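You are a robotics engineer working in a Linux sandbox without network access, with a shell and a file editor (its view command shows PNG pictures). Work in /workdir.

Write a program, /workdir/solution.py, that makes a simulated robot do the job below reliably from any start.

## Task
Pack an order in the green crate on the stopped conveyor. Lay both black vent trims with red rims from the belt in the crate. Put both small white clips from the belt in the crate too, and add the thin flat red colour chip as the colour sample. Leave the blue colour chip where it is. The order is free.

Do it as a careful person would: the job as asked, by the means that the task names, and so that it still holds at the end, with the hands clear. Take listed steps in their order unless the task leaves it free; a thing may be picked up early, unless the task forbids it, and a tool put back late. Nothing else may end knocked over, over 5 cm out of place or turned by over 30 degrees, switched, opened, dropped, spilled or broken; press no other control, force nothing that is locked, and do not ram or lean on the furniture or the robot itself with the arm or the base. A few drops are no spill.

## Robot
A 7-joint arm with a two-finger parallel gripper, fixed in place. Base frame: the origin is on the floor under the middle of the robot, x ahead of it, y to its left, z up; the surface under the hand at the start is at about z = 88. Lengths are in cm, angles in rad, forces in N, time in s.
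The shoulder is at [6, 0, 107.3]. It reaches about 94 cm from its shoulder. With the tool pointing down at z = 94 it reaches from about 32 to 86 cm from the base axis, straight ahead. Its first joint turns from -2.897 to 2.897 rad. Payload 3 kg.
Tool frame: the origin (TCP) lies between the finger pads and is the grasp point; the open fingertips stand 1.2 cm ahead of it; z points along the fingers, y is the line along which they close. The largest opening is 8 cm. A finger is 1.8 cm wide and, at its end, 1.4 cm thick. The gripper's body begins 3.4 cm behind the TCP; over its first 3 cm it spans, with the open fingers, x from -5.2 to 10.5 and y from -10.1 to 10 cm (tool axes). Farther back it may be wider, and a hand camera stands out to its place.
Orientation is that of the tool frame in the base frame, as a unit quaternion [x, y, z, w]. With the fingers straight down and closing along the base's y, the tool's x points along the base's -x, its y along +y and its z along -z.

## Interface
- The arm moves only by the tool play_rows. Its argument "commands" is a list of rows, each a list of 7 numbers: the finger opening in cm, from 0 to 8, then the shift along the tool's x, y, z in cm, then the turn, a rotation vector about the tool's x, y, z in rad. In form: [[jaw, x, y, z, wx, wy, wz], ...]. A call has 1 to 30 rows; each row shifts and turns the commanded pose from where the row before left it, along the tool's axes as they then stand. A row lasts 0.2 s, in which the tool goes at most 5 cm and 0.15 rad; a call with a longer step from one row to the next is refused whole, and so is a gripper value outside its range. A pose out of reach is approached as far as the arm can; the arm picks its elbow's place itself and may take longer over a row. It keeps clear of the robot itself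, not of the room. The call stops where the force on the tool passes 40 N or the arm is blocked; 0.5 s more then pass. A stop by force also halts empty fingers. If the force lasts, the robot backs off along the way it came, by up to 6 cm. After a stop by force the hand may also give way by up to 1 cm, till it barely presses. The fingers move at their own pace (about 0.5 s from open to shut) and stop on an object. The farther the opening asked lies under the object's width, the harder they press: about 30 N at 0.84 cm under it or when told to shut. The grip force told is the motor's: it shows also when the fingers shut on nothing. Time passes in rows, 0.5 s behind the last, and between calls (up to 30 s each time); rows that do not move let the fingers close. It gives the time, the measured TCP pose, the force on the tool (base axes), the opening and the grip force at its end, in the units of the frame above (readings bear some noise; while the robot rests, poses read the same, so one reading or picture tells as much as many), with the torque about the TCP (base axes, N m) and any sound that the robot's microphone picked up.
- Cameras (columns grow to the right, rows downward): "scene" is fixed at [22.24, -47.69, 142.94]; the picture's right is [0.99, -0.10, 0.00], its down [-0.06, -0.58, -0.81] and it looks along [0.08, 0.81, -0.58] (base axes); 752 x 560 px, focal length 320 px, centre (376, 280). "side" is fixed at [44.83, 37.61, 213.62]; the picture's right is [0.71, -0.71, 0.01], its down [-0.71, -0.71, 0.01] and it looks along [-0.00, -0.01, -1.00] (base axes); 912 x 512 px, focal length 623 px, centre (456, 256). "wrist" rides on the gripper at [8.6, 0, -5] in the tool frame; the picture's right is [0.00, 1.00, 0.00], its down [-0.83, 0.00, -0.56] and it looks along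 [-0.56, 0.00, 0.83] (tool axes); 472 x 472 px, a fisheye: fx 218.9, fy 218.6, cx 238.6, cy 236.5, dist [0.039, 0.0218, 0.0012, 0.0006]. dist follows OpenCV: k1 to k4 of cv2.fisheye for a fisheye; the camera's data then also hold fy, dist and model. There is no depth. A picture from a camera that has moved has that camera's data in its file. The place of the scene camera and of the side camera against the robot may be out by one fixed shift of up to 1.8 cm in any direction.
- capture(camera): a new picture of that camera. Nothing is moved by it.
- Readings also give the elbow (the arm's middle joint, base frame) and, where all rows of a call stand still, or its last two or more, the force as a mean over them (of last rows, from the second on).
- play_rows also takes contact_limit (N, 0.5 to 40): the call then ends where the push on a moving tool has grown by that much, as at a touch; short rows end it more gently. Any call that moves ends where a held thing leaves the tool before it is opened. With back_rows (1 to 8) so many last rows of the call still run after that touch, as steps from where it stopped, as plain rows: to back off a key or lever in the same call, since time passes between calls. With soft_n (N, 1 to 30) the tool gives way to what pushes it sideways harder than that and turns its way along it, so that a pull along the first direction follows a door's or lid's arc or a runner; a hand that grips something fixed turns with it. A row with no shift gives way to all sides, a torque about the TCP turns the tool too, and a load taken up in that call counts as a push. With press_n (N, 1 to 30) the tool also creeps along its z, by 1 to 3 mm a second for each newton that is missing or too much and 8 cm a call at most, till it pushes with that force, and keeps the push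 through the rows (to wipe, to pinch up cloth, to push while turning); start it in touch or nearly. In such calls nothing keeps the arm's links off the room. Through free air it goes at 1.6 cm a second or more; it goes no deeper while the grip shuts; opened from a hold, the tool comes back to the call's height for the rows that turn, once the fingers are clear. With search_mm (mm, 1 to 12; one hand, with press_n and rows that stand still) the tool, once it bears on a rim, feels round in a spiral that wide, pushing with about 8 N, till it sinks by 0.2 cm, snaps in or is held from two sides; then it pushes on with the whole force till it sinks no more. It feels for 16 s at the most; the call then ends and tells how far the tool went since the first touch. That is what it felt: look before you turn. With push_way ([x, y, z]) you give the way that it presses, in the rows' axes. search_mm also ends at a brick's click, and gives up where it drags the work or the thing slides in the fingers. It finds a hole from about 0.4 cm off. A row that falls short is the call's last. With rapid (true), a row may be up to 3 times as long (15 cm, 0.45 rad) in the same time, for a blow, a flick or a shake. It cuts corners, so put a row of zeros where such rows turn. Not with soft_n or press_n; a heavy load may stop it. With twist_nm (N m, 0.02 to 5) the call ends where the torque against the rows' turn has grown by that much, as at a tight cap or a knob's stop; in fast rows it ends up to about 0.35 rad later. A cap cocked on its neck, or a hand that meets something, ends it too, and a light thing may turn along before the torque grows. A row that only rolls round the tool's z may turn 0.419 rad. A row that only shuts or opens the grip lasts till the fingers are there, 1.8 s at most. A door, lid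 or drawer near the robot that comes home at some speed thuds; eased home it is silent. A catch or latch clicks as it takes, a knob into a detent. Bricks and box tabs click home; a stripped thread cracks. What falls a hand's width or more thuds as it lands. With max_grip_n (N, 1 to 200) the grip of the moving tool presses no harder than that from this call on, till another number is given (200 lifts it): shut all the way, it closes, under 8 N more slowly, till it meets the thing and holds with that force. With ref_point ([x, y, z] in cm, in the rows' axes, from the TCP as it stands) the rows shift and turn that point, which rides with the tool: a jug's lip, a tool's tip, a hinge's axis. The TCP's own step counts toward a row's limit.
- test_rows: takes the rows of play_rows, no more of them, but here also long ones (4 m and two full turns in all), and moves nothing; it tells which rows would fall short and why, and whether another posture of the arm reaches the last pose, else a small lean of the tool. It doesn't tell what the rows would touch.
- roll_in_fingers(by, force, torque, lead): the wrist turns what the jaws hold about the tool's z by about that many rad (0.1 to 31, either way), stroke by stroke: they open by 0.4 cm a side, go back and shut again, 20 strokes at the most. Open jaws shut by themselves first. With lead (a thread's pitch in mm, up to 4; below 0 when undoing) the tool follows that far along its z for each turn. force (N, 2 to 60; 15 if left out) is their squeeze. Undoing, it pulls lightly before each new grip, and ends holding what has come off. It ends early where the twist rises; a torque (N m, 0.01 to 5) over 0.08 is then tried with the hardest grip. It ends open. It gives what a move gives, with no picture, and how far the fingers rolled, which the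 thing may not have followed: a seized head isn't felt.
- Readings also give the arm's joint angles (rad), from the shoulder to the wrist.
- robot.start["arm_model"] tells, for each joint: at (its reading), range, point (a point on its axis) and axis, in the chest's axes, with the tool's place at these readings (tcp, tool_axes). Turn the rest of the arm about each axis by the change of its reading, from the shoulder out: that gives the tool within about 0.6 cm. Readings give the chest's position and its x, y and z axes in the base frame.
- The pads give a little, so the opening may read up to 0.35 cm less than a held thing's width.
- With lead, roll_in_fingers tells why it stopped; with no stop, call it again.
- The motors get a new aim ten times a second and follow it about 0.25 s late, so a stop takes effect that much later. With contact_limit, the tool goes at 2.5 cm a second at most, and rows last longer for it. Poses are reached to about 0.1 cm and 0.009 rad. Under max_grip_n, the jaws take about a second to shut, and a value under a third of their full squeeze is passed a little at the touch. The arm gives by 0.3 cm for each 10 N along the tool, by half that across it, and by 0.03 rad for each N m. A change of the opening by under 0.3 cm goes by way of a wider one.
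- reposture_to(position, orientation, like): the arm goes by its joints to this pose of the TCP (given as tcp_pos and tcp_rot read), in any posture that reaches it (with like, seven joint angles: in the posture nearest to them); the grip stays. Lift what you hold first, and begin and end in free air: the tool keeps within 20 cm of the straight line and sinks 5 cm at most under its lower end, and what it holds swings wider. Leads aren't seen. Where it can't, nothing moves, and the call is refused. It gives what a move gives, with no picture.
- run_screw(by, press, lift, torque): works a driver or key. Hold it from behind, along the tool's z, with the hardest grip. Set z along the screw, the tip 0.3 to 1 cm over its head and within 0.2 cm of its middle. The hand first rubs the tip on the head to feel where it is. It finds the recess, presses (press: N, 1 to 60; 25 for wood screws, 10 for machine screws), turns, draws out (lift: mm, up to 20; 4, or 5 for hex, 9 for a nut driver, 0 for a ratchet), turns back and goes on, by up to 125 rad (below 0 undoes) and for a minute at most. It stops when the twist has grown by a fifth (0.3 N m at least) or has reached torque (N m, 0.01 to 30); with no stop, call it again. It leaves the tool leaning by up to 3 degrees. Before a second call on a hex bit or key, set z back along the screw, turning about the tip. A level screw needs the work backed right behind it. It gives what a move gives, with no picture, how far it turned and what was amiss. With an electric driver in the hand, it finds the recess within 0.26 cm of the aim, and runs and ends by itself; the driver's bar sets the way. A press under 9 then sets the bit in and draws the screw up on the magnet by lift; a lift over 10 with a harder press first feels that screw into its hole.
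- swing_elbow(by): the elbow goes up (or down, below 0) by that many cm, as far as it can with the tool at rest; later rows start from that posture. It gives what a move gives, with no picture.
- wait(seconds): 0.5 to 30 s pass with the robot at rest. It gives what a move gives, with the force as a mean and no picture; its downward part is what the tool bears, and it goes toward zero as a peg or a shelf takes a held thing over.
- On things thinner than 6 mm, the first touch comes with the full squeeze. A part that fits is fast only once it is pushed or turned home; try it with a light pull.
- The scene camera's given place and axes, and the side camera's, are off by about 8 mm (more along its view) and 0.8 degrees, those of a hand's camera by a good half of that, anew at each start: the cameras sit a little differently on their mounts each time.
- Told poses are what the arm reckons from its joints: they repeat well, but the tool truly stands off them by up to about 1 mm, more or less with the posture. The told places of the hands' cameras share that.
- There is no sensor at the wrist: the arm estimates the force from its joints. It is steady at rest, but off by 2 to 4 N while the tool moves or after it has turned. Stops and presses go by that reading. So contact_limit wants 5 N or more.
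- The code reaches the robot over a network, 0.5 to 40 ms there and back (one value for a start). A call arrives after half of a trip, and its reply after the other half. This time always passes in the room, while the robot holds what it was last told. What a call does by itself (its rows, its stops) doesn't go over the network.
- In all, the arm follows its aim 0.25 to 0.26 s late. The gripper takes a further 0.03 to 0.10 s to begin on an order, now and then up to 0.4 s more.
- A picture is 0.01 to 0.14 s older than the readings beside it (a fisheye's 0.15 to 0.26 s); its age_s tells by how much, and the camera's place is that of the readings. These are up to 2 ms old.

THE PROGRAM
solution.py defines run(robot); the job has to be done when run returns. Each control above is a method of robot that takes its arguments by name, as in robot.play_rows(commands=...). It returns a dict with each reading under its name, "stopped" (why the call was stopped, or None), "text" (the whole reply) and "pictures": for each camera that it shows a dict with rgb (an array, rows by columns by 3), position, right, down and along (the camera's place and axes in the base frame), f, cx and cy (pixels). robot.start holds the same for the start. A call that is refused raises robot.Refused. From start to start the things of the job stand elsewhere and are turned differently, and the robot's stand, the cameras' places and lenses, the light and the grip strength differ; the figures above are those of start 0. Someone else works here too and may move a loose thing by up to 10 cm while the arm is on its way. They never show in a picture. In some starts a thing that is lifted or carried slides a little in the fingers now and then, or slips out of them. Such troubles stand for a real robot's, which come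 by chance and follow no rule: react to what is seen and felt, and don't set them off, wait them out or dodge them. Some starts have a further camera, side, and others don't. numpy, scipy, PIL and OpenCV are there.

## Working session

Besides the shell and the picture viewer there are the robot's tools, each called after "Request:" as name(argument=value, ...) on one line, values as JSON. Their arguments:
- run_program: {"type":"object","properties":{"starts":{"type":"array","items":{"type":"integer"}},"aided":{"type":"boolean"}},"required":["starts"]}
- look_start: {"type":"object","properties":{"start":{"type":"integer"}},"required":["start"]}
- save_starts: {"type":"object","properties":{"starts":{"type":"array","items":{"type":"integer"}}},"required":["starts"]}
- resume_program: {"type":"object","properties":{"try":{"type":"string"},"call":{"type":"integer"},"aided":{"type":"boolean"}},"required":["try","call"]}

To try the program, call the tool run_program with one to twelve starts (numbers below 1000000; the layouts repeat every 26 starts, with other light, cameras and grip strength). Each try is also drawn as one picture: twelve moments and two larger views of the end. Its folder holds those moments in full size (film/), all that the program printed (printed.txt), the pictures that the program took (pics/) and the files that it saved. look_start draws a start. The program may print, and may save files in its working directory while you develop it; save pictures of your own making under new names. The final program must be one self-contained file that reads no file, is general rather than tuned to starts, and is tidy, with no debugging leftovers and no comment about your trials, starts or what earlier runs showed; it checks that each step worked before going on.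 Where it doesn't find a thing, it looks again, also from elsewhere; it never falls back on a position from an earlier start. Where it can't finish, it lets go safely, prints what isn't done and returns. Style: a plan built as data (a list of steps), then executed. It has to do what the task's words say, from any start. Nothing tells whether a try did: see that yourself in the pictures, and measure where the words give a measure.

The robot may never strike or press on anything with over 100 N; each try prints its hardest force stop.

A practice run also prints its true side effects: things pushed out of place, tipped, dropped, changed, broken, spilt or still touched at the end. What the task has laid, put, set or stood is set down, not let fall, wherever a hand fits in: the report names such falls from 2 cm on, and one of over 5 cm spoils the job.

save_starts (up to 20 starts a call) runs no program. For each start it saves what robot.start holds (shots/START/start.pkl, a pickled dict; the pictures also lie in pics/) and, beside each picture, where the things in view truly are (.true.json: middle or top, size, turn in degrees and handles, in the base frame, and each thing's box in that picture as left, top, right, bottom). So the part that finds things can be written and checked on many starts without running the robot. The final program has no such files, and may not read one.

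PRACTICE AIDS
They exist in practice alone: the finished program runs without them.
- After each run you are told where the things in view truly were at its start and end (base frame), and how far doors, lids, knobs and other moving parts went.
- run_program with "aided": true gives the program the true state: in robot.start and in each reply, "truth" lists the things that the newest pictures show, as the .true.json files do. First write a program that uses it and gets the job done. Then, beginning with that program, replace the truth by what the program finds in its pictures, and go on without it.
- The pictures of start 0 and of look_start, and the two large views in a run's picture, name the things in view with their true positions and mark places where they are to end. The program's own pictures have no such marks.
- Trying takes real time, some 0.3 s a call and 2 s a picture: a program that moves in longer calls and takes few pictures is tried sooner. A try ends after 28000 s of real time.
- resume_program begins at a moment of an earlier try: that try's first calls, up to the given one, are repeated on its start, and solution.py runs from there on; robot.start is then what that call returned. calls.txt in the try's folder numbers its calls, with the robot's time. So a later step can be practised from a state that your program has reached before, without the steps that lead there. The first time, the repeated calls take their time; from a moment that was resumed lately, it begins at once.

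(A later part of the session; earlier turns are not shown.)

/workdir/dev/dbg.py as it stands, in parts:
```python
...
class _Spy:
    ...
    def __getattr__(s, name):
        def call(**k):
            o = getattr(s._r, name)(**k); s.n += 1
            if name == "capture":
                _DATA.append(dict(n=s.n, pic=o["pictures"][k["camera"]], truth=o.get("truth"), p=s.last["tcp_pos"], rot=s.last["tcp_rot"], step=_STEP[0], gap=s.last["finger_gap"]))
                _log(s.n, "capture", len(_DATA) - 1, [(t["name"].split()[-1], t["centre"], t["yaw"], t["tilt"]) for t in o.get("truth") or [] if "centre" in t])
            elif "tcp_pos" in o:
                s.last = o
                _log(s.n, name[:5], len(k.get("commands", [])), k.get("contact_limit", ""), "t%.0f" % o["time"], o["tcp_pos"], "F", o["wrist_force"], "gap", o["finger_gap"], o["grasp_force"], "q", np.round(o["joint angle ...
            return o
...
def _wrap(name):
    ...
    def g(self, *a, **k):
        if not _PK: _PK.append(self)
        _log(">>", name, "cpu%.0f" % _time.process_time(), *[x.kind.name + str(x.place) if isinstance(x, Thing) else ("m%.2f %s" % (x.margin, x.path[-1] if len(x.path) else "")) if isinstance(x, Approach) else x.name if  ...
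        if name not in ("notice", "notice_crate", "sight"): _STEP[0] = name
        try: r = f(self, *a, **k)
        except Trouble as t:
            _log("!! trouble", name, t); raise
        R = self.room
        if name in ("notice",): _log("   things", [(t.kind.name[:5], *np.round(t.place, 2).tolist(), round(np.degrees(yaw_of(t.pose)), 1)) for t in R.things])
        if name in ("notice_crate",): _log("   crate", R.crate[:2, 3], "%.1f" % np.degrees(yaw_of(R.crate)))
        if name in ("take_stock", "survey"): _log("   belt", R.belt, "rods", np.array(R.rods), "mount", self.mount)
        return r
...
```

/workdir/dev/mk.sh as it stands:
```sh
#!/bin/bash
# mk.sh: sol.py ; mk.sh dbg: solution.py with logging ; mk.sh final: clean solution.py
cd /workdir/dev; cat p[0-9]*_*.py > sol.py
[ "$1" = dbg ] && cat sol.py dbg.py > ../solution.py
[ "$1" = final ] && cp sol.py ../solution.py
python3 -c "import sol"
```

```bash
cd /workdir/dev; sed -i 's/if "centre" in t\])$/if "yaw" in t and "centre" in t])/' dbg.py; ./mk.sh dbg; wc -l p*_*.py; cut -c1-260 ../runs/009_start79/log.txt | head -40
```

```text
   95 p1_head.py
  199 p2_view.py
  181 p3_find.py
  215 p4_room.py
  187 p5_plan.py
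   78 p6_arm.py
  337 p7_job.py
 1292 total
>> find_conveyor cpu1 0
1 play_ 1  t1 [49.16, 0.81, 124.97] F [0.0, -0.9, 0.6] gap 8.01 0.1 q [ 0.  -0.4  0.   2.   0.   1.5  0. ]   
>> survey cpu2 0
2 play_ 13  t5 [56.03, 48.36, 125.02] F [-3.1, -2.2, 2.8] gap 8.01 0.0 q [ 0.5  0.4  0.4  1.1 -0.2  1.5  0.1]   
3 capture 0 [('clip', [55.3, 28.3, 89.1], 5.0, 0), ('crate', [62.2, -36.3, 94.0], -137.0, 0), ('clip', [48.0, 54.6, 89.1], -90.0, 0), ('chip', [63.3, 24.8, 88.1], 70.0, 0), ('trim', [56.6, 40.6, 89.0], 83.0, 0), ('trim', [59.0, 9.4, 89.0], -90.0, 0), ('chip', 
4 play_ 8  t7 [62.4, 23.38, 124.9] F [-1.9, -1.0, 1.7] gap 8.01 0.0 q [ 0.2  0.2  0.3  1.4 -0.   1.6  0. ]   
5 capture 1 [('clip', [55.3, 28.3, 89.1], 5.0, 0), ('crate', [62.2, -36.3, 94.0], -137.0, 0), ('clip', [48.0, 54.6, 89.1], -90.0, 0), ('chip', [63.3, 24.8, 88.1], 70.0, 0), ('trim', [56.6, 40.6, 89.0], 83.0, 0), ('trim', [59.0, 9.4, 89.0], -90.0, 0)]
6 play_ 9  t10 [62.78, -7.87, 124.91] F [-1.2, -0.1, 1.4] gap 8.01 0.2 q [-0.1  0.1 -0.   1.5  0.   1.5 -0. ]   
7 capture 2 [('clip', [55.3, 28.3, 89.1], 5.0, 0), ('crate', [62.2, -36.3, 94.0], -137.0, 0), ('clip', [48.0, 54.6, 89.1], -90.0, 0), ('chip', [63.3, 24.8, 88.1], 70.0, 0), ('trim', [56.6, 40.6, 89.0], 83.0, 0), ('trim', [59.0, 9.4, 89.0], -90.0, 0)]
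8 play_ 9  t12 [61.14, -35.36, 125.03] F [0.4, -0.3, 1.2] gap 8.01 0.1 q [-0.4  0.4 -0.2  1.1  0.1  1.7 -0. ]   
9 capture 3 [('clip', [55.3, 28.3, 89.1], 5.0, 0), ('crate', [62.2, -36.3, 94.0], -137.0, 0), ('clip', [48.0, 54.6, 89.1], -90.0, 0), ('chip', [63.3, 24.8, 88.1], 70.0, 0), ('trim', [56.6, 40.6, 89.0], 83.0, 0), ('trim', [59.0, 9.4, 89.0], -90.0, 0)]
10 play_ 7  t14 [54.51, -54.09, 124.94] F [-0.4, 0.1, 0.1] gap 8.01 0.1 q [-0.6  0.5 -0.3  1.   0.2  1.4 -0.1]   
11 capture 4 [('clip', [55.3, 28.3, 89.1], 5.0, 0), ('crate', [62.2, -36.3, 94.0], -137.0, 0), ('clip', [48.0, 54.6, 89.1], -90.0, 0), ('chip', [63.3, 24.8, 88.1], 70.0, 0), ('trim', [56.6, 40.6, 89.0], 83.0, 0), ('trim', [59.0, 9.4, 89.0], -90.0, 0)]
>> notice_crate cpu3
   crate [ 62.2  -36.38] 43.2
>> notice cpu4 (Kind(name='red chip', outline=array([[ 2.75,  4.25],
       [-2.75,  4.25],
       [-2.75, -4.25],
       [ 2.75, -4.25]]), height=0.3, find=<function <lambda> at 0x7fc18ab7ff60>, grips=[(0, 0, 1.3, 1.5707963267948966, 0.0), (0, 0, 1.3, 4.71238898038469, 0.0), (0, 1.5, 1.3, 1.5707963267948966, 0.15000000000000002), (0, 1.5, 1.3, 4.71238898038469, 0.15000000
       [-2.75,  4.25],
       [-2.75, -4.25],
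       [ 2.75, -4.25]]), height=0.3, find=<function <lambda> at 0x7fc18ab7fec0>, grips=[(0, 0, 1.3, 1.5707963267948966, 0.0), (0, 0, 1.3, 4.71238898038469, 0.0), (0, 1.5, 1.3, 1.5707963267948966, 0.15000000000000002), (0, 1.5, 1.3, 4.71238898038469, 0.15000000
   things [('red c', 63.31, 24.54, np.float64(69.5)), ('blue ', 64.21, 59.75, np.float64(90.8))]
   belt Belt(facing=np.float64(0.0), distance=np.float64(60.75)) rods [-75.26 -51.63] mount [0. 0. 0. 0. 0. 0.]
>> calibrate cpu4 0
12 play_ 20  t21 [64.29, 22.81, 105.79] F [-1.9, -1.1, -1.6] gap 8.01 0.0 q [ 0.2  0.3  0.2  1.8 -0.1  1.1  1.4]   
Traceback (most recent call last):
  File "solution.py", line 1334, in run
    try: _run(_Spy(robot))
         ~~~~^^^^^^^^^^^^^
  File "solution.py", line 1288, in run
    if not perform(packer, step):
           ~~~~~~~^^^^^^^^^^^^^^
  File "solution.py", line 1278, in perform
    step.action(packer, *step.arguments, attempt)
    ~~~~~~~~~~~^^^^^^^^^^^^^^^^^^^^^^^^^^^^^^^^^^
  File "solution.py", line 1320, in g
    try: r = f(self, *a, **k)
             ~^^^^^^^^^^^^^^^
  File "solution.py", line 1072, in calibrate
```

Request:
run_program(starts=[79], aided=true)

```text
start 79: the program ran to its end; ended at 302 s after 138 calls; force stops 0; side effects: none; picture: runs/010_start79/film.png
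truly, at the start (base frame, cm): white trim clip middle [55.3, 28.3, 89.1], turned 5.0 degrees; green crate middle [62.2, -36.3, 94.0], turned -137.0 degrees; white trim clip middle [48.0, 54.6, 89.1], turned -90.0 degrees; red colour chip middle [63.3, 24.8, 88.1], turned 70.0 degrees; red-rimmed vent trim middle [56.6, 40.6, 89.0], turned 83.0 degrees; good crate top [62.2, -36.3, 88.4], turned -137.0 degrees; red-rimmed vent trim middle [59.0, 9.4, 89.0], turned -90.0 degrees
truly, at the end (base frame, cm): white trim clip middle [70.2, -26.9, 89.5], turned -131.0 degrees; green crate middle [62.2, -36.3, 94.0], turned -137.0 degrees; white trim clip middle [72.4, -30.4, 89.5], turned 126.0 degrees; red colour chip middle [59.8, -38.7, 92.2], turned -47.0 degrees; red-rimmed vent trim middle [59.3, -38.6, 89.4], turned -41.0 degrees; good crate top [62.2, -36.3, 88.4], turned -137.0 degrees; red-rimmed vent trim middle [59.5, -38.8, 91.4], turned -48.0 degrees
truly, parts that move: conveyor speed dial turns from 0 (shut) to 270 (open) degrees: 135 at the start, 135 to 135 on the way, 135 at the end; conveyor ramp dial turns from 0 (shut) to 270 (open) degrees: 100 at the start, 100 to 100 on the way, 100 at the end
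lay both vent trims in the crate: the vent trim has slipped
lay both vent trims in the crate: the vent trim has slipped
lay both vent trims in the crate: the crate is not clearly seen
put both clips in the crate: the fingers missed the white clip
The order is packed.
real 479 cpu 37
```

View /workdir/runs/010_start79/film.png

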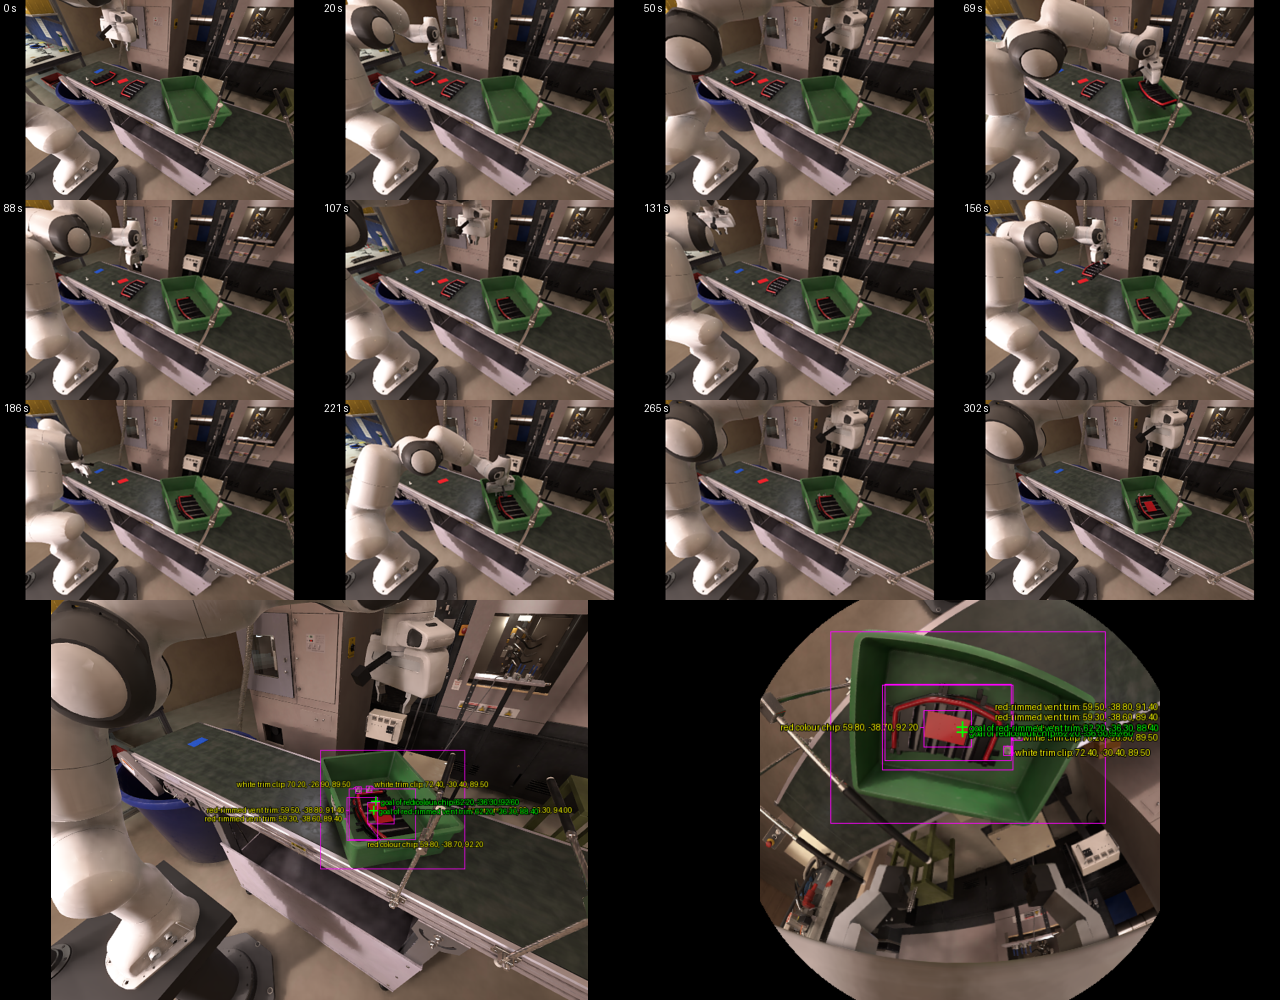

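```bash
cd /workdir/dev; sed -i 's/not isinstance(x, (list, View))/not isinstance(x, (list, View, tuple, set))/; s/round(np.degrees(yaw_of(t.pose)), 1)/round(float(np.degrees(yaw_of(t.pose))), 1)/' dbg.py; cat > show.sh <<'E'
#!/bin/bash
# show.sh rundir from to
grep -v '^       \[' /workdir/runs/$1/log.txt | grep -v '^>> notice' | grep -v '^>> sight' | sed -e "s/np.float64//g; s/'//g; s/, /,/g; s/play_ //; s/ q \[[^]]*\]//" | cut -c1-${4:-230} | sed -n "${2:-1},${3:-400}p"
E
chmod +x show.sh; ./show.sh 010_start79 17 125
```

```text
>> calibrate cpu4 0
12 20  t20 [64.25,23.12,106.06] F [-1.4,-0.5,1.9] gap 8.01 0.0   
13 capture 5 [(clip,[55.3,28.3,89.1],5.0,0),(crate,[62.2,-36.3,94.0],-137.0,0),(clip,[48.0,54.6,89.1],-90.0,0),(chip,[63.3,24.8,88.1],70.0,0),(trim,[56.6,40.6,89.0],83.0,0),(trim,[59.0,9.4,89.0],-90.0,0),(chip,[64.0,59.6,88.1],-90
14 13  t23 [65.25,25.49,110.02] F [-1.7,-1.4,1.3] gap 8.01 0.1   
15 capture 6 [(clip,[55.3,28.3,89.1],5.0,0),(crate,[62.2,-36.3,94.0],-137.0,0),(clip,[48.0,54.6,89.1],-90.0,0),(chip,[63.3,24.8,88.1],70.0,0),(trim,[56.6,40.6,89.0],83.0,0),(trim,[59.0,9.4,89.0],-90.0,0),(chip,[64.0,59.6,88.1],-90
16 13  t26 [63.04,26.8,104.95] F [-2.1,-1.8,4.2] gap 8.01 0.1   
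17 capture 7 [(clip,[55.3,28.3,89.1],5.0,0),(crate,[62.2,-36.3,94.0],-137.0,0),(clip,[48.0,54.6,89.1],-90.0,0),(chip,[63.3,24.8,88.1],70.0,0),(trim,[56.6,40.6,89.0],83.0,0),(trim,[59.0,9.4,89.0],-90.0,0),(chip,[64.0,59.6,88.1],-90
18 12  t29 [61.43,25.18,107.98] F [-4.5,-1.6,3.4] gap 8.01 0.1   
19 capture 8 [(clip,[55.3,28.3,89.1],5.0,0),(crate,[62.2,-36.3,94.0],-137.0,0),(clip,[48.0,54.6,89.1],-90.0,0),(chip,[63.3,24.8,88.1],70.0,0),(trim,[56.6,40.6,89.0],83.0,0),(trim,[59.0,9.4,89.0],-90.0,0),(chip,[64.0,59.6,88.1],-90
>> take_stock cpu5 0
20 29  t37 [56.68,-25.23,125.05] F [-0.9,1.0,0.3] gap 8.01 0.1   
21 capture 9 [(clip,[55.3,28.3,89.1],5.0,0),(crate,[62.2,-36.3,94.0],-137.0,0),(clip,[48.0,54.6,89.1],-90.0,0),(chip,[63.3,24.8,88.1],70.0,0),(trim,[56.6,40.6,89.0],83.0,0),(trim,[59.0,9.4,89.0],-90.0,0)]
22 5  t38 [60.56,-35.31,124.93] F [-1.6,0.6,1.3] gap 8.01 0.0   
23 capture 10 [(clip,[55.3,28.3,89.1],5.0,0),(crate,[62.2,-36.3,94.0],-137.0,0),(clip,[48.0,54.6,89.1],-90.0,0),(chip,[63.3,24.8,88.1],70.0,0),(trim,[56.6,40.6,89.0],83.0,0),(trim,[59.0,9.4,89.0],-90.0,0)]
   crate [ 62.26 -36.32] 42.9
   things [(vent ,56.61,40.54,(82.7)),(vent ,59.05,9.42,(-90.5)),(red c,63.35,24.69,(69.6)),(blue ,64.15,59.4,(90.6)),(white,48.18,54.43,(0.0)),(white,55.32,28.18,(0.0))]
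   belt Belt(facing=(0.0),distance=(60.75)) rods [-74.8  -51.89] mount [-0.23 -0.25  0.68  0.    0.    0.  ]
>> draw_crate_out cpu15 0
>> pack cpu15 vent trim 2 0
>> take cpu15 vent trim[56.61 40.54]
24 2  t50 [60.56,-35.28,124.94] F [-1.5,-0.3,1.5] gap 2.66 0.2   
25 21  t55 [46.79,42.51,104.41] F [-3.1,-2.8,2.7] gap 2.66 0.0   
26 capture 11 [(clip,[55.3,28.3,89.1],5.0,0),(crate,[62.2,-36.3,94.0],-137.0,0),(clip,[48.0,54.6,89.1],-90.0,0),(chip,[63.3,24.8,88.1],70.0,0),(trim,[56.6,40.6,89.0],83.0,0),(trim,[59.0,9.4,89.0],-90.0,0),(chip,[64.0,59.6,88.1],-9
   things [(red c,63.35,24.69,(69.6)),(blue ,64.15,59.4,(90.6)),(vent ,56.47,40.61,(82.9)),(vent ,59.05,9.42,(-90.5)),(white,55.33,28.35,(0.0)),(white,47.98,54.83,(0.0))]
27 6  t57 [46.44,42.65,92.87] F [-2.8,-2.1,5.3] gap 2.66 0.1   
28 7 9 t59 [46.51,42.57,89.91] F [0.3,0.0,-0.1] gap 2.66 0.0   
29 2  t61 [46.49,42.58,89.91] F [-0.3,-0.6,0.4] gap 1.29 23.0   
30 7  t63 [46.43,42.54,104.61] F [-1.9,-0.3,-10.1] gap 1.29 23.2   
>> lay cpu16 m1.51 [ 66.68 -31.39  90.43   2.38   0.  ]
31 28  t69 [66.66,-31.38,105.14] F [3.3,1.5,-8.5] gap 1.29 22.8   
32 27 9 t75 [66.64,-31.35,91.85] F [-1.2,0.3,-1.2] gap 1.29 23.4   
33 16 5.5 t78 [66.6,-31.31,90.86] F [-0.5,-0.2,1.4] gap 1.29 23.6 stopped in row 11: the force on the tool changed by as much as was asked; the commanded pose now lies on the rows line,as far along as the tool got | time: 77.7 tcp
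34 2  t79 [66.6,-31.29,90.86] F [0.4,-0.1,-0.1] gap 2.59 0.1   
>> look_at_crate cpu17
35 7  t81 [66.65,-31.5,105.13] F [1.1,0.2,-1.1] gap 2.59 0.2   
36 7  t83 [60.48,-35.25,124.96] F [0.5,0.2,-0.7] gap 2.59 0.0   
37 capture 12 [(clip,[55.3,28.3,89.1],5.0,0),(crate,[62.2,-36.3,94.0],-137.0,0),(clip,[48.0,54.6,89.1],-90.0,0),(chip,[63.3,24.8,88.1],70.0,0),(trim,[59.3,-38.6,89.4],-41.0,0),(trim,[59.0,9.4,89.0],-90.0,0)]
   crate [ 62.49 -36.53] 43.0
>> take cpu17 vent trim[59.05  9.42]
38 2  t84 [60.47,-35.22,124.99] F [0.0,-0.3,-0.4] gap 2.69 0.1   
39 13  t88 [69.48,8.59,104.62] F [0.8,0.6,-2.2] gap 2.69 0.1   
40 capture 13 [(clip,[55.3,28.3,89.1],5.0,0),(crate,[62.2,-36.3,94.0],-137.0,0),(clip,[48.0,54.6,89.1],-90.0,0),(chip,[63.3,24.8,88.1],70.0,0),(trim,[59.3,-38.6,89.4],-41.0,0),(trim,[59.0,9.4,89.0],-90.0,0)]
   things [(red c,63.35,24.69,(69.6)),(blue ,64.15,59.4,(90.6)),(vent ,59.25,9.39,(-90.2)),(white,55.33,28.35,(0.0)),(white,47.98,54.83,(0.0))]
41 6  t91 [69.43,8.69,92.88] F [2.4,-0.4,0.0] gap 2.69 0.0   
42 6 9 t92 [69.47,8.7,89.87] F [0.2,0.6,0.1] gap 2.69 0.0   
43 2  t94 [69.43,8.68,89.88] F [-1.8,0.7,-0.6] gap 1.29 23.2   
44 7  t95 [69.36,8.69,104.58] F [0.8,-1.7,-2.8] gap 0.0 18.0   
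!! trouble take the vent trim has slipped
!! trouble pack the vent trim has slipped
45 2  t96 [69.35,8.7,104.6] F [0.7,-1.4,-2.4] gap 2.69 0.1   
46 22  t102 [56.26,45.95,124.8] F [-3.8,0.4,1.8] gap 2.69 0.0   
47 swing 0  t103 [56.22,45.94,124.78] F [-4.8,-0.3,0.8] gap 2.69 0.0   
48 capture 14 [(clip,[55.3,28.3,89.1],5.0,0),(crate,[62.2,-36.3,94.0],-137.0,0),(clip,[48.0,54.6,89.1],-90.0,0),(chip,[63.3,24.8,88.1],70.0,0),(trim,[59.3,-38.6,89.4],-41.0,0),(trim,[59.3,9.6,89.0],-91.0,0),(chip,[64.0,59.6,88.1],
49 8  t105 [62.6,20.7,125.09] F [-4.4,1.1,0.5] gap 2.69 0.0   
50 capture 15 [(clip,[55.3,28.3,89.1],5.0,0),(crate,[62.2,-36.3,94.0],-137.0,0),(clip,[48.0,54.6,89.1],-90.0,0),(chip,[63.3,24.8,88.1],70.0,0),(trim,[59.3,-38.6,89.4],-41.0,0),(trim,[59.3,9.6,89.0],-91.0,0)]
51 9  t107 [62.67,-10.43,125.11] F [-1.3,1.9,1.0] gap 2.69 0.1   
52 capture 16 [(clip,[55.3,28.3,89.1],5.0,0),(crate,[62.2,-36.3,94.0],-137.0,0),(clip,[48.0,54.6,89.1],-90.0,0),(chip,[63.3,24.8,88.1],70.0,0),(trim,[59.3,-38.6,89.4],-41.0,0),(trim,[59.3,9.6,89.0],-91.0,0)]
53 9  t110 [59.1,-38.69,125.11] F [-1.5,-0.4,-1.4] gap 2.69 0.0   
54 capture 17 [(clip,[55.3,28.3,89.1],5.0,0),(crate,[62.2,-36.3,94.0],-137.0,0),(clip,[48.0,54.6,89.1],-90.0,0),(chip,[63.3,24.8,88.1],70.0,0),(trim,[59.3,-38.6,89.4],-41.0,0),(trim,[59.3,9.6,89.0],-91.0,0)]
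   things [(vent ,59.35,9.47,(-91.4)),(red c,63.36,24.57,(69.4)),(blue ,64.09,59.35,(90.8)),(white,55.29,28.23,(0.0)),(white,48.1,54.38,(0.0))]
>> pack cpu23 vent trim 2 1
>> take cpu23 vent trim[59.35  9.47]
55 2  t115 [59.1,-38.69,125.12] F [-1.5,-0.5,-2.1] gap 2.69 0.1   
56 19  t120 [69.47,8.49,104.74] F [-5.6,-0.8,2.4] gap 2.69 0.0   
57 capture 18 [(clip,[55.3,28.3,89.1],5.0,0),(crate,[62.2,-36.3,94.0],-137.0,0),(clip,[48.0,54.6,89.1],-90.0,0),(chip,[63.3,24.8,88.1],70.0,0),(trim,[59.3,-38.6,89.4],-41.0,0),(trim,[59.3,9.6,89.0],-91.0,0)]
   things [(red c,63.36,24.57,(69.4)),(blue ,64.09,59.35,(90.8)),(vent ,59.5,9.6,(-91.2)),(white,55.29,28.23,(0.0)),(white,48.1,54.38,(0.0))]
58 6  t122 [69.72,8.78,92.88] F [-4.8,-0.6,2.8] gap 2.69 0.0   
59 6 9 t124 [69.62,8.6,89.88] F [0.0,-0.6,0.9] gap 2.69 0.0   
60 2  t125 [69.66,8.63,89.89] F [-1.6,-1.9,0.3] gap 1.29 23.3   
61 7  t127 [69.62,8.72,104.59] F [-0.9,0.5,-2.8] gap 0.0 18.1   
!! trouble take the vent trim has slipped
!! trouble pack the vent trim has slipped
62 2  t128 [69.62,8.72,104.62] F [-0.7,0.0,-2.3] gap 2.69 0.1   
63 12  t131 [56.37,45.84,125.16] F [1.7,1.5,-1.4] gap 2.69 0.1   
64 capture 19 [(clip,[55.3,28.3,89.1],5.0,0),(crate,[62.2,-36.3,94.0],-137.0,0),(clip,[48.0,54.6,89.1],-90.0,0),(chip,[63.3,24.8,88.1],70.0,0),(trim,[59.3,-38.6,89.4],-41.0,0),(trim,[64.5,9.6,89.0],-88.0,0),(chip,[64.0,59.6,88.1],
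65 8  t133 [62.67,20.73,124.95] F [1.0,0.6,0.0] gap 2.69 0.1   
66 capture 20 [(clip,[55.3,28.3,89.1],5.0,0),(crate,[62.2,-36.3,94.0],-137.0,0),(clip,[48.0,54.6,89.1],-90.0,0),(chip,[63.3,24.8,88.1],70.0,0),(trim,[59.3,-38.6,89.4],-41.0,0),(trim,[64.5,9.6,89.0],-88.0,0)]
67 9  t136 [62.63,-10.36,125.2] F [1.4,2.3,-1.7] gap 2.69 0.1   
68 capture 21 [(clip,[55.3,28.3,89.1],5.0,0),(crate,[62.2,-36.3,94.0],-137.0,0),(clip,[48.0,54.6,89.1],-90.0,0),(chip,[63.3,24.8,88.1],70.0,0),(trim,[59.3,-38.6,89.4],-41.0,0),(trim,[64.5,9.6,89.0],-88.0,0)]
69 9  t138 [59.2,-38.8,125.05] F [2.0,2.2,-3.1] gap 2.69 0.2   
70 capture 22 [(clip,[55.3,28.3,89.1],5.0,0),(crate,[62.2,-36.3,94.0],-137.0,0),(clip,[48.0,54.6,89.1],-90.0,0),(chip,[63.3,24.8,88.1],70.0,0),(trim,[59.3,-38.6,89.4],-41.0,0),(trim,[64.5,9.6,89.0],-88.0,0)]
   things [(vent ,64.52,9.49,(-88.5)),(red c,63.33,24.63,(69.5)),(blue ,64.17,59.18,(90.6)),(white,55.3,28.04,(0.0)),(white,48.11,54.23,(0.0))]
>> pack cpu30 vent trim 2 2
>> take cpu30 vent trim[64.52  9.49]
71 2  t144 [59.19,-38.79,125.09] F [1.8,0.7,-2.8] gap 2.69 0.0   
72 15  t148 [74.72,9.04,104.43] F [3.9,0.5,-2.9] gap 2.69 0.1   
73 capture 23 [(clip,[55.3,28.3,89.1],5.0,0),(crate,[62.2,-36.3,94.0],-137.0,0),(clip,[48.0,54.6,89.1],-90.0,0),(chip,[63.3,24.8,88.1],70.0,0),(trim,[59.3,-38.6,89.4],-41.0,0),(trim,[64.5,9.6,89.0],-88.0,0)]
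   things [(red c,63.33,24.63,(69.5)),(blue ,64.17,59.18,(90.6)),(vent ,64.74,9.64,(-88.1)),(white,55.3,28.04,(0.0)),(white,48.11,54.23,(0.0))]
74 6  t151 [74.91,9.33,92.91] F [4.2,1.5,-1.5] gap 2.69 0.0   
75 7 9 t153 [75.01,9.27,89.93] F [-1.1,-1.7,-0.7] gap 2.69 0.1   
76 2  t154 [75.0,9.3,89.93] F [-1.1,-1.0,-0.1] gap 1.29 23.3   
77 7  t156 [75.03,9.25,104.57] F [1.5,1.4,-5.2] gap 1.29 23.0   
>> lay cpu31 m1.57 [ 67.72 -32.46  92.41   2.26   0.  ]
78 17  t160 [67.73,-32.46,104.7] F [0.1,0.0,-4.0] gap 1.29 23.0   
79 22 9 t165 [67.67,-32.48,93.85] F [-0.7,-0.7,-3.2] gap 1.29 23.3   
80 16 5.5 t168 [67.65,-32.48,92.34] F [-0.4,0.7,-2.2] gap 1.29 22.8 stopped in row 16: the force on the tool changed by as much as was asked; the commanded pose now lies on the rows line,as far along as the tool got | time: 168.5 
81 2  t170 [67.65,-32.48,92.35] F [-0.2,0.5,-0.7] gap 2.59 0.1   
>> look_at_crate cpu31
82 7  t172 [67.76,-32.45,104.7] F [0.5,1.2,-1.7] gap 2.59 0.1   
83 7  t173 [60.8,-35.6,124.89] F [-0.2,-0.1,-0.7] gap 2.59 0.2   
84 capture 24 [(clip,[55.3,28.3,89.1],5.0,0),(crate,[62.2,-36.3,94.0],-137.0,0),(clip,[48.0,54.6,89.1],-90.0,0),(chip,[63.3,24.8,88.1],70.0,0),(trim,[59.3,-38.6,89.4],-41.0,0),(trim,[59.6,-38.9,91.4],-48.0,0)]
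!! trouble notice_crate the crate is not clearly seen
!! trouble look_at_crate the crate is not clearly seen
!! trouble pack the crate is not clearly seen
>> pack cpu32 vent trim 2 3
>> pack cpu32 white clip 2 0
>> take cpu32 white clip[48.11 54.23] None
85 2  t175 [60.82,-35.57,124.9] F [-0.8,0.1,-0.2] gap 5.0 0.0   
86 17  t179 [54.53,9.39,114.79] F [-3.9,-1.8,2.1] gap 5.0 0.1   
```

```bash
cd /workdir/dev; wc -l p*.py dbg.py; cat mk.sh show.sh dbg.py
```

```text
   95 p1_head.py
  199 p2_view.py
  181 p3_find.py
  215 p4_room.py
  187 p5_plan.py
   78 p6_arm.py
  337 p7_job.py
   48 dbg.py
 1340 total
#!/bin/bash
# mk.sh: sol.py ; mk.sh dbg: solution.py with logging ; mk.sh final: clean solution.py
cd /workdir/dev; cat p[0-9]*_*.py > sol.py
[ "$1" = dbg ] && cat sol.py dbg.py > ../solution.py
[ "$1" = final ] && cp sol.py ../solution.py
python3 -c "import sol"
#!/bin/bash
# show.sh rundir from to
grep -v '^       \[' /workdir/runs/$1/log.txt | grep -v '^>> notice' | grep -v '^>> sight' | sed -e "s/np.float64//g; s/'//g; s/, /,/g; s/play_ //; s/ q \[[^]]*\]//" | cut -c1-${4:-230} | sed -n "${2:-1},${3:-400}p"


# ======== development only ========
import pickle as _pickle, time as _time, traceback as _tb
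np.set_printoptions(precision=2, suppress=True, linewidth=200)
_LOG = open("log.txt", "w"); _DATA = []; _T0 = _time.time(); _PK = []
def _log(*a): print(*a, file=_LOG, flush=True)
class _Spy:
    def __init__(s, r): s._r = r; s.start = r.start; s.Refused = r.Refused; s.last = r.start; s.n = 0
    def __getattr__(s, name):
        def call(**k):
            o = getattr(s._r, name)(**k); s.n += 1
            if name == "capture":
                _DATA.append(dict(n=s.n, pic=o["pictures"][k["camera"]], truth=o.get("truth"), p=s.last["tcp_pos"], rot=s.last["tcp_rot"], step=_STEP[0], gap=s.last["finger_gap"]))
                _log(s.n, "capture", len(_DATA) - 1, [(t["name"].split()[-1], t["centre"], t["yaw"], t["tilt"]) for t in o.get("truth") or [] if "yaw" in t and "centre" in t])
            elif "tcp_pos" in o:
                s.last = o
                _log(s.n, name[:5], len(k.get("commands", [])), k.get("contact_limit", ""), "t%.0f" % o["time"], o["tcp_pos"], "F", o["wrist_force"], "gap", o["finger_gap"], o["grasp_force"], "q", np.round(o["joint angles"], 1), o["stopped"] or "", ("| " + o["text"][:400].replace("\n", " ")) if o["stopped"] and "contact" not in o["stopped"] else "", o.get("sound", ""))
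            return o
        return call
_STEP = [""]
def _wrap(name):
    f = getattr(Packer, name)
    def g(self, *a, **k):
        if not _PK: _PK.append(self)
        _log(">>", name, "cpu%.0f" % _time.process_time(), *[x.kind.name + str(x.place) if isinstance(x, Thing) else ("m%.2f %s" % (x.margin, x.path[-1] if len(x.path) else "")) if isinstance(x, Approach) else x.name if isinstance(x, Kind) else x for x in a if not callable(x) and not isinstance(x, (list, View, tuple, set))])
        if name not in ("notice", "notice_crate", "sight"): _STEP[0] = name
        try: r = f(self, *a, **k)
        except Trouble as t:
            _log("!! trouble", name, t); raise
        R = self.room
        if name in ("notice",): _log("   things", [(t.kind.name[:5], *np.round(t.place, 2).tolist(), round(float(np.degrees(yaw_of(t.pose))), 1)) for t in R.things])
        if name in ("notice_crate",): _log("   crate", R.crate[:2, 3], "%.1f" % np.degrees(yaw_of(R.crate)))
        if name in ("take_stock", "survey"): _log("   belt", R.belt, "rods", np.array(R.rods), "mount", self.mount)
        return r
    setattr(Packer, name, g)
    for st in PLAN:
        if st.action is f: st.action = g
for _n in [n for n in vars(Packer) if n[0] != "_" and n not in ("travel", "follow", "back_out", "look", "look_along", "holds", "check_hold", "candidate", "interpret", "descend", "recover")]: _wrap(_n)
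_run = run
def run(robot):
    try: _run(_Spy(robot))
    except Exception:
        _log(_tb.format_exc()); print(_tb.format_exc()[-900:])
    finally:
        pk = _PK[0]
        _pickle.dump(dict(views=_DATA, mount=pk.mount, belt=(pk.room.belt.facing, pk.room.belt.distance)), open("data.pkl", "wb"))
        print("real %.0f cpu %.0f" % (_time.time() - _T0, _time.process_time()))
```

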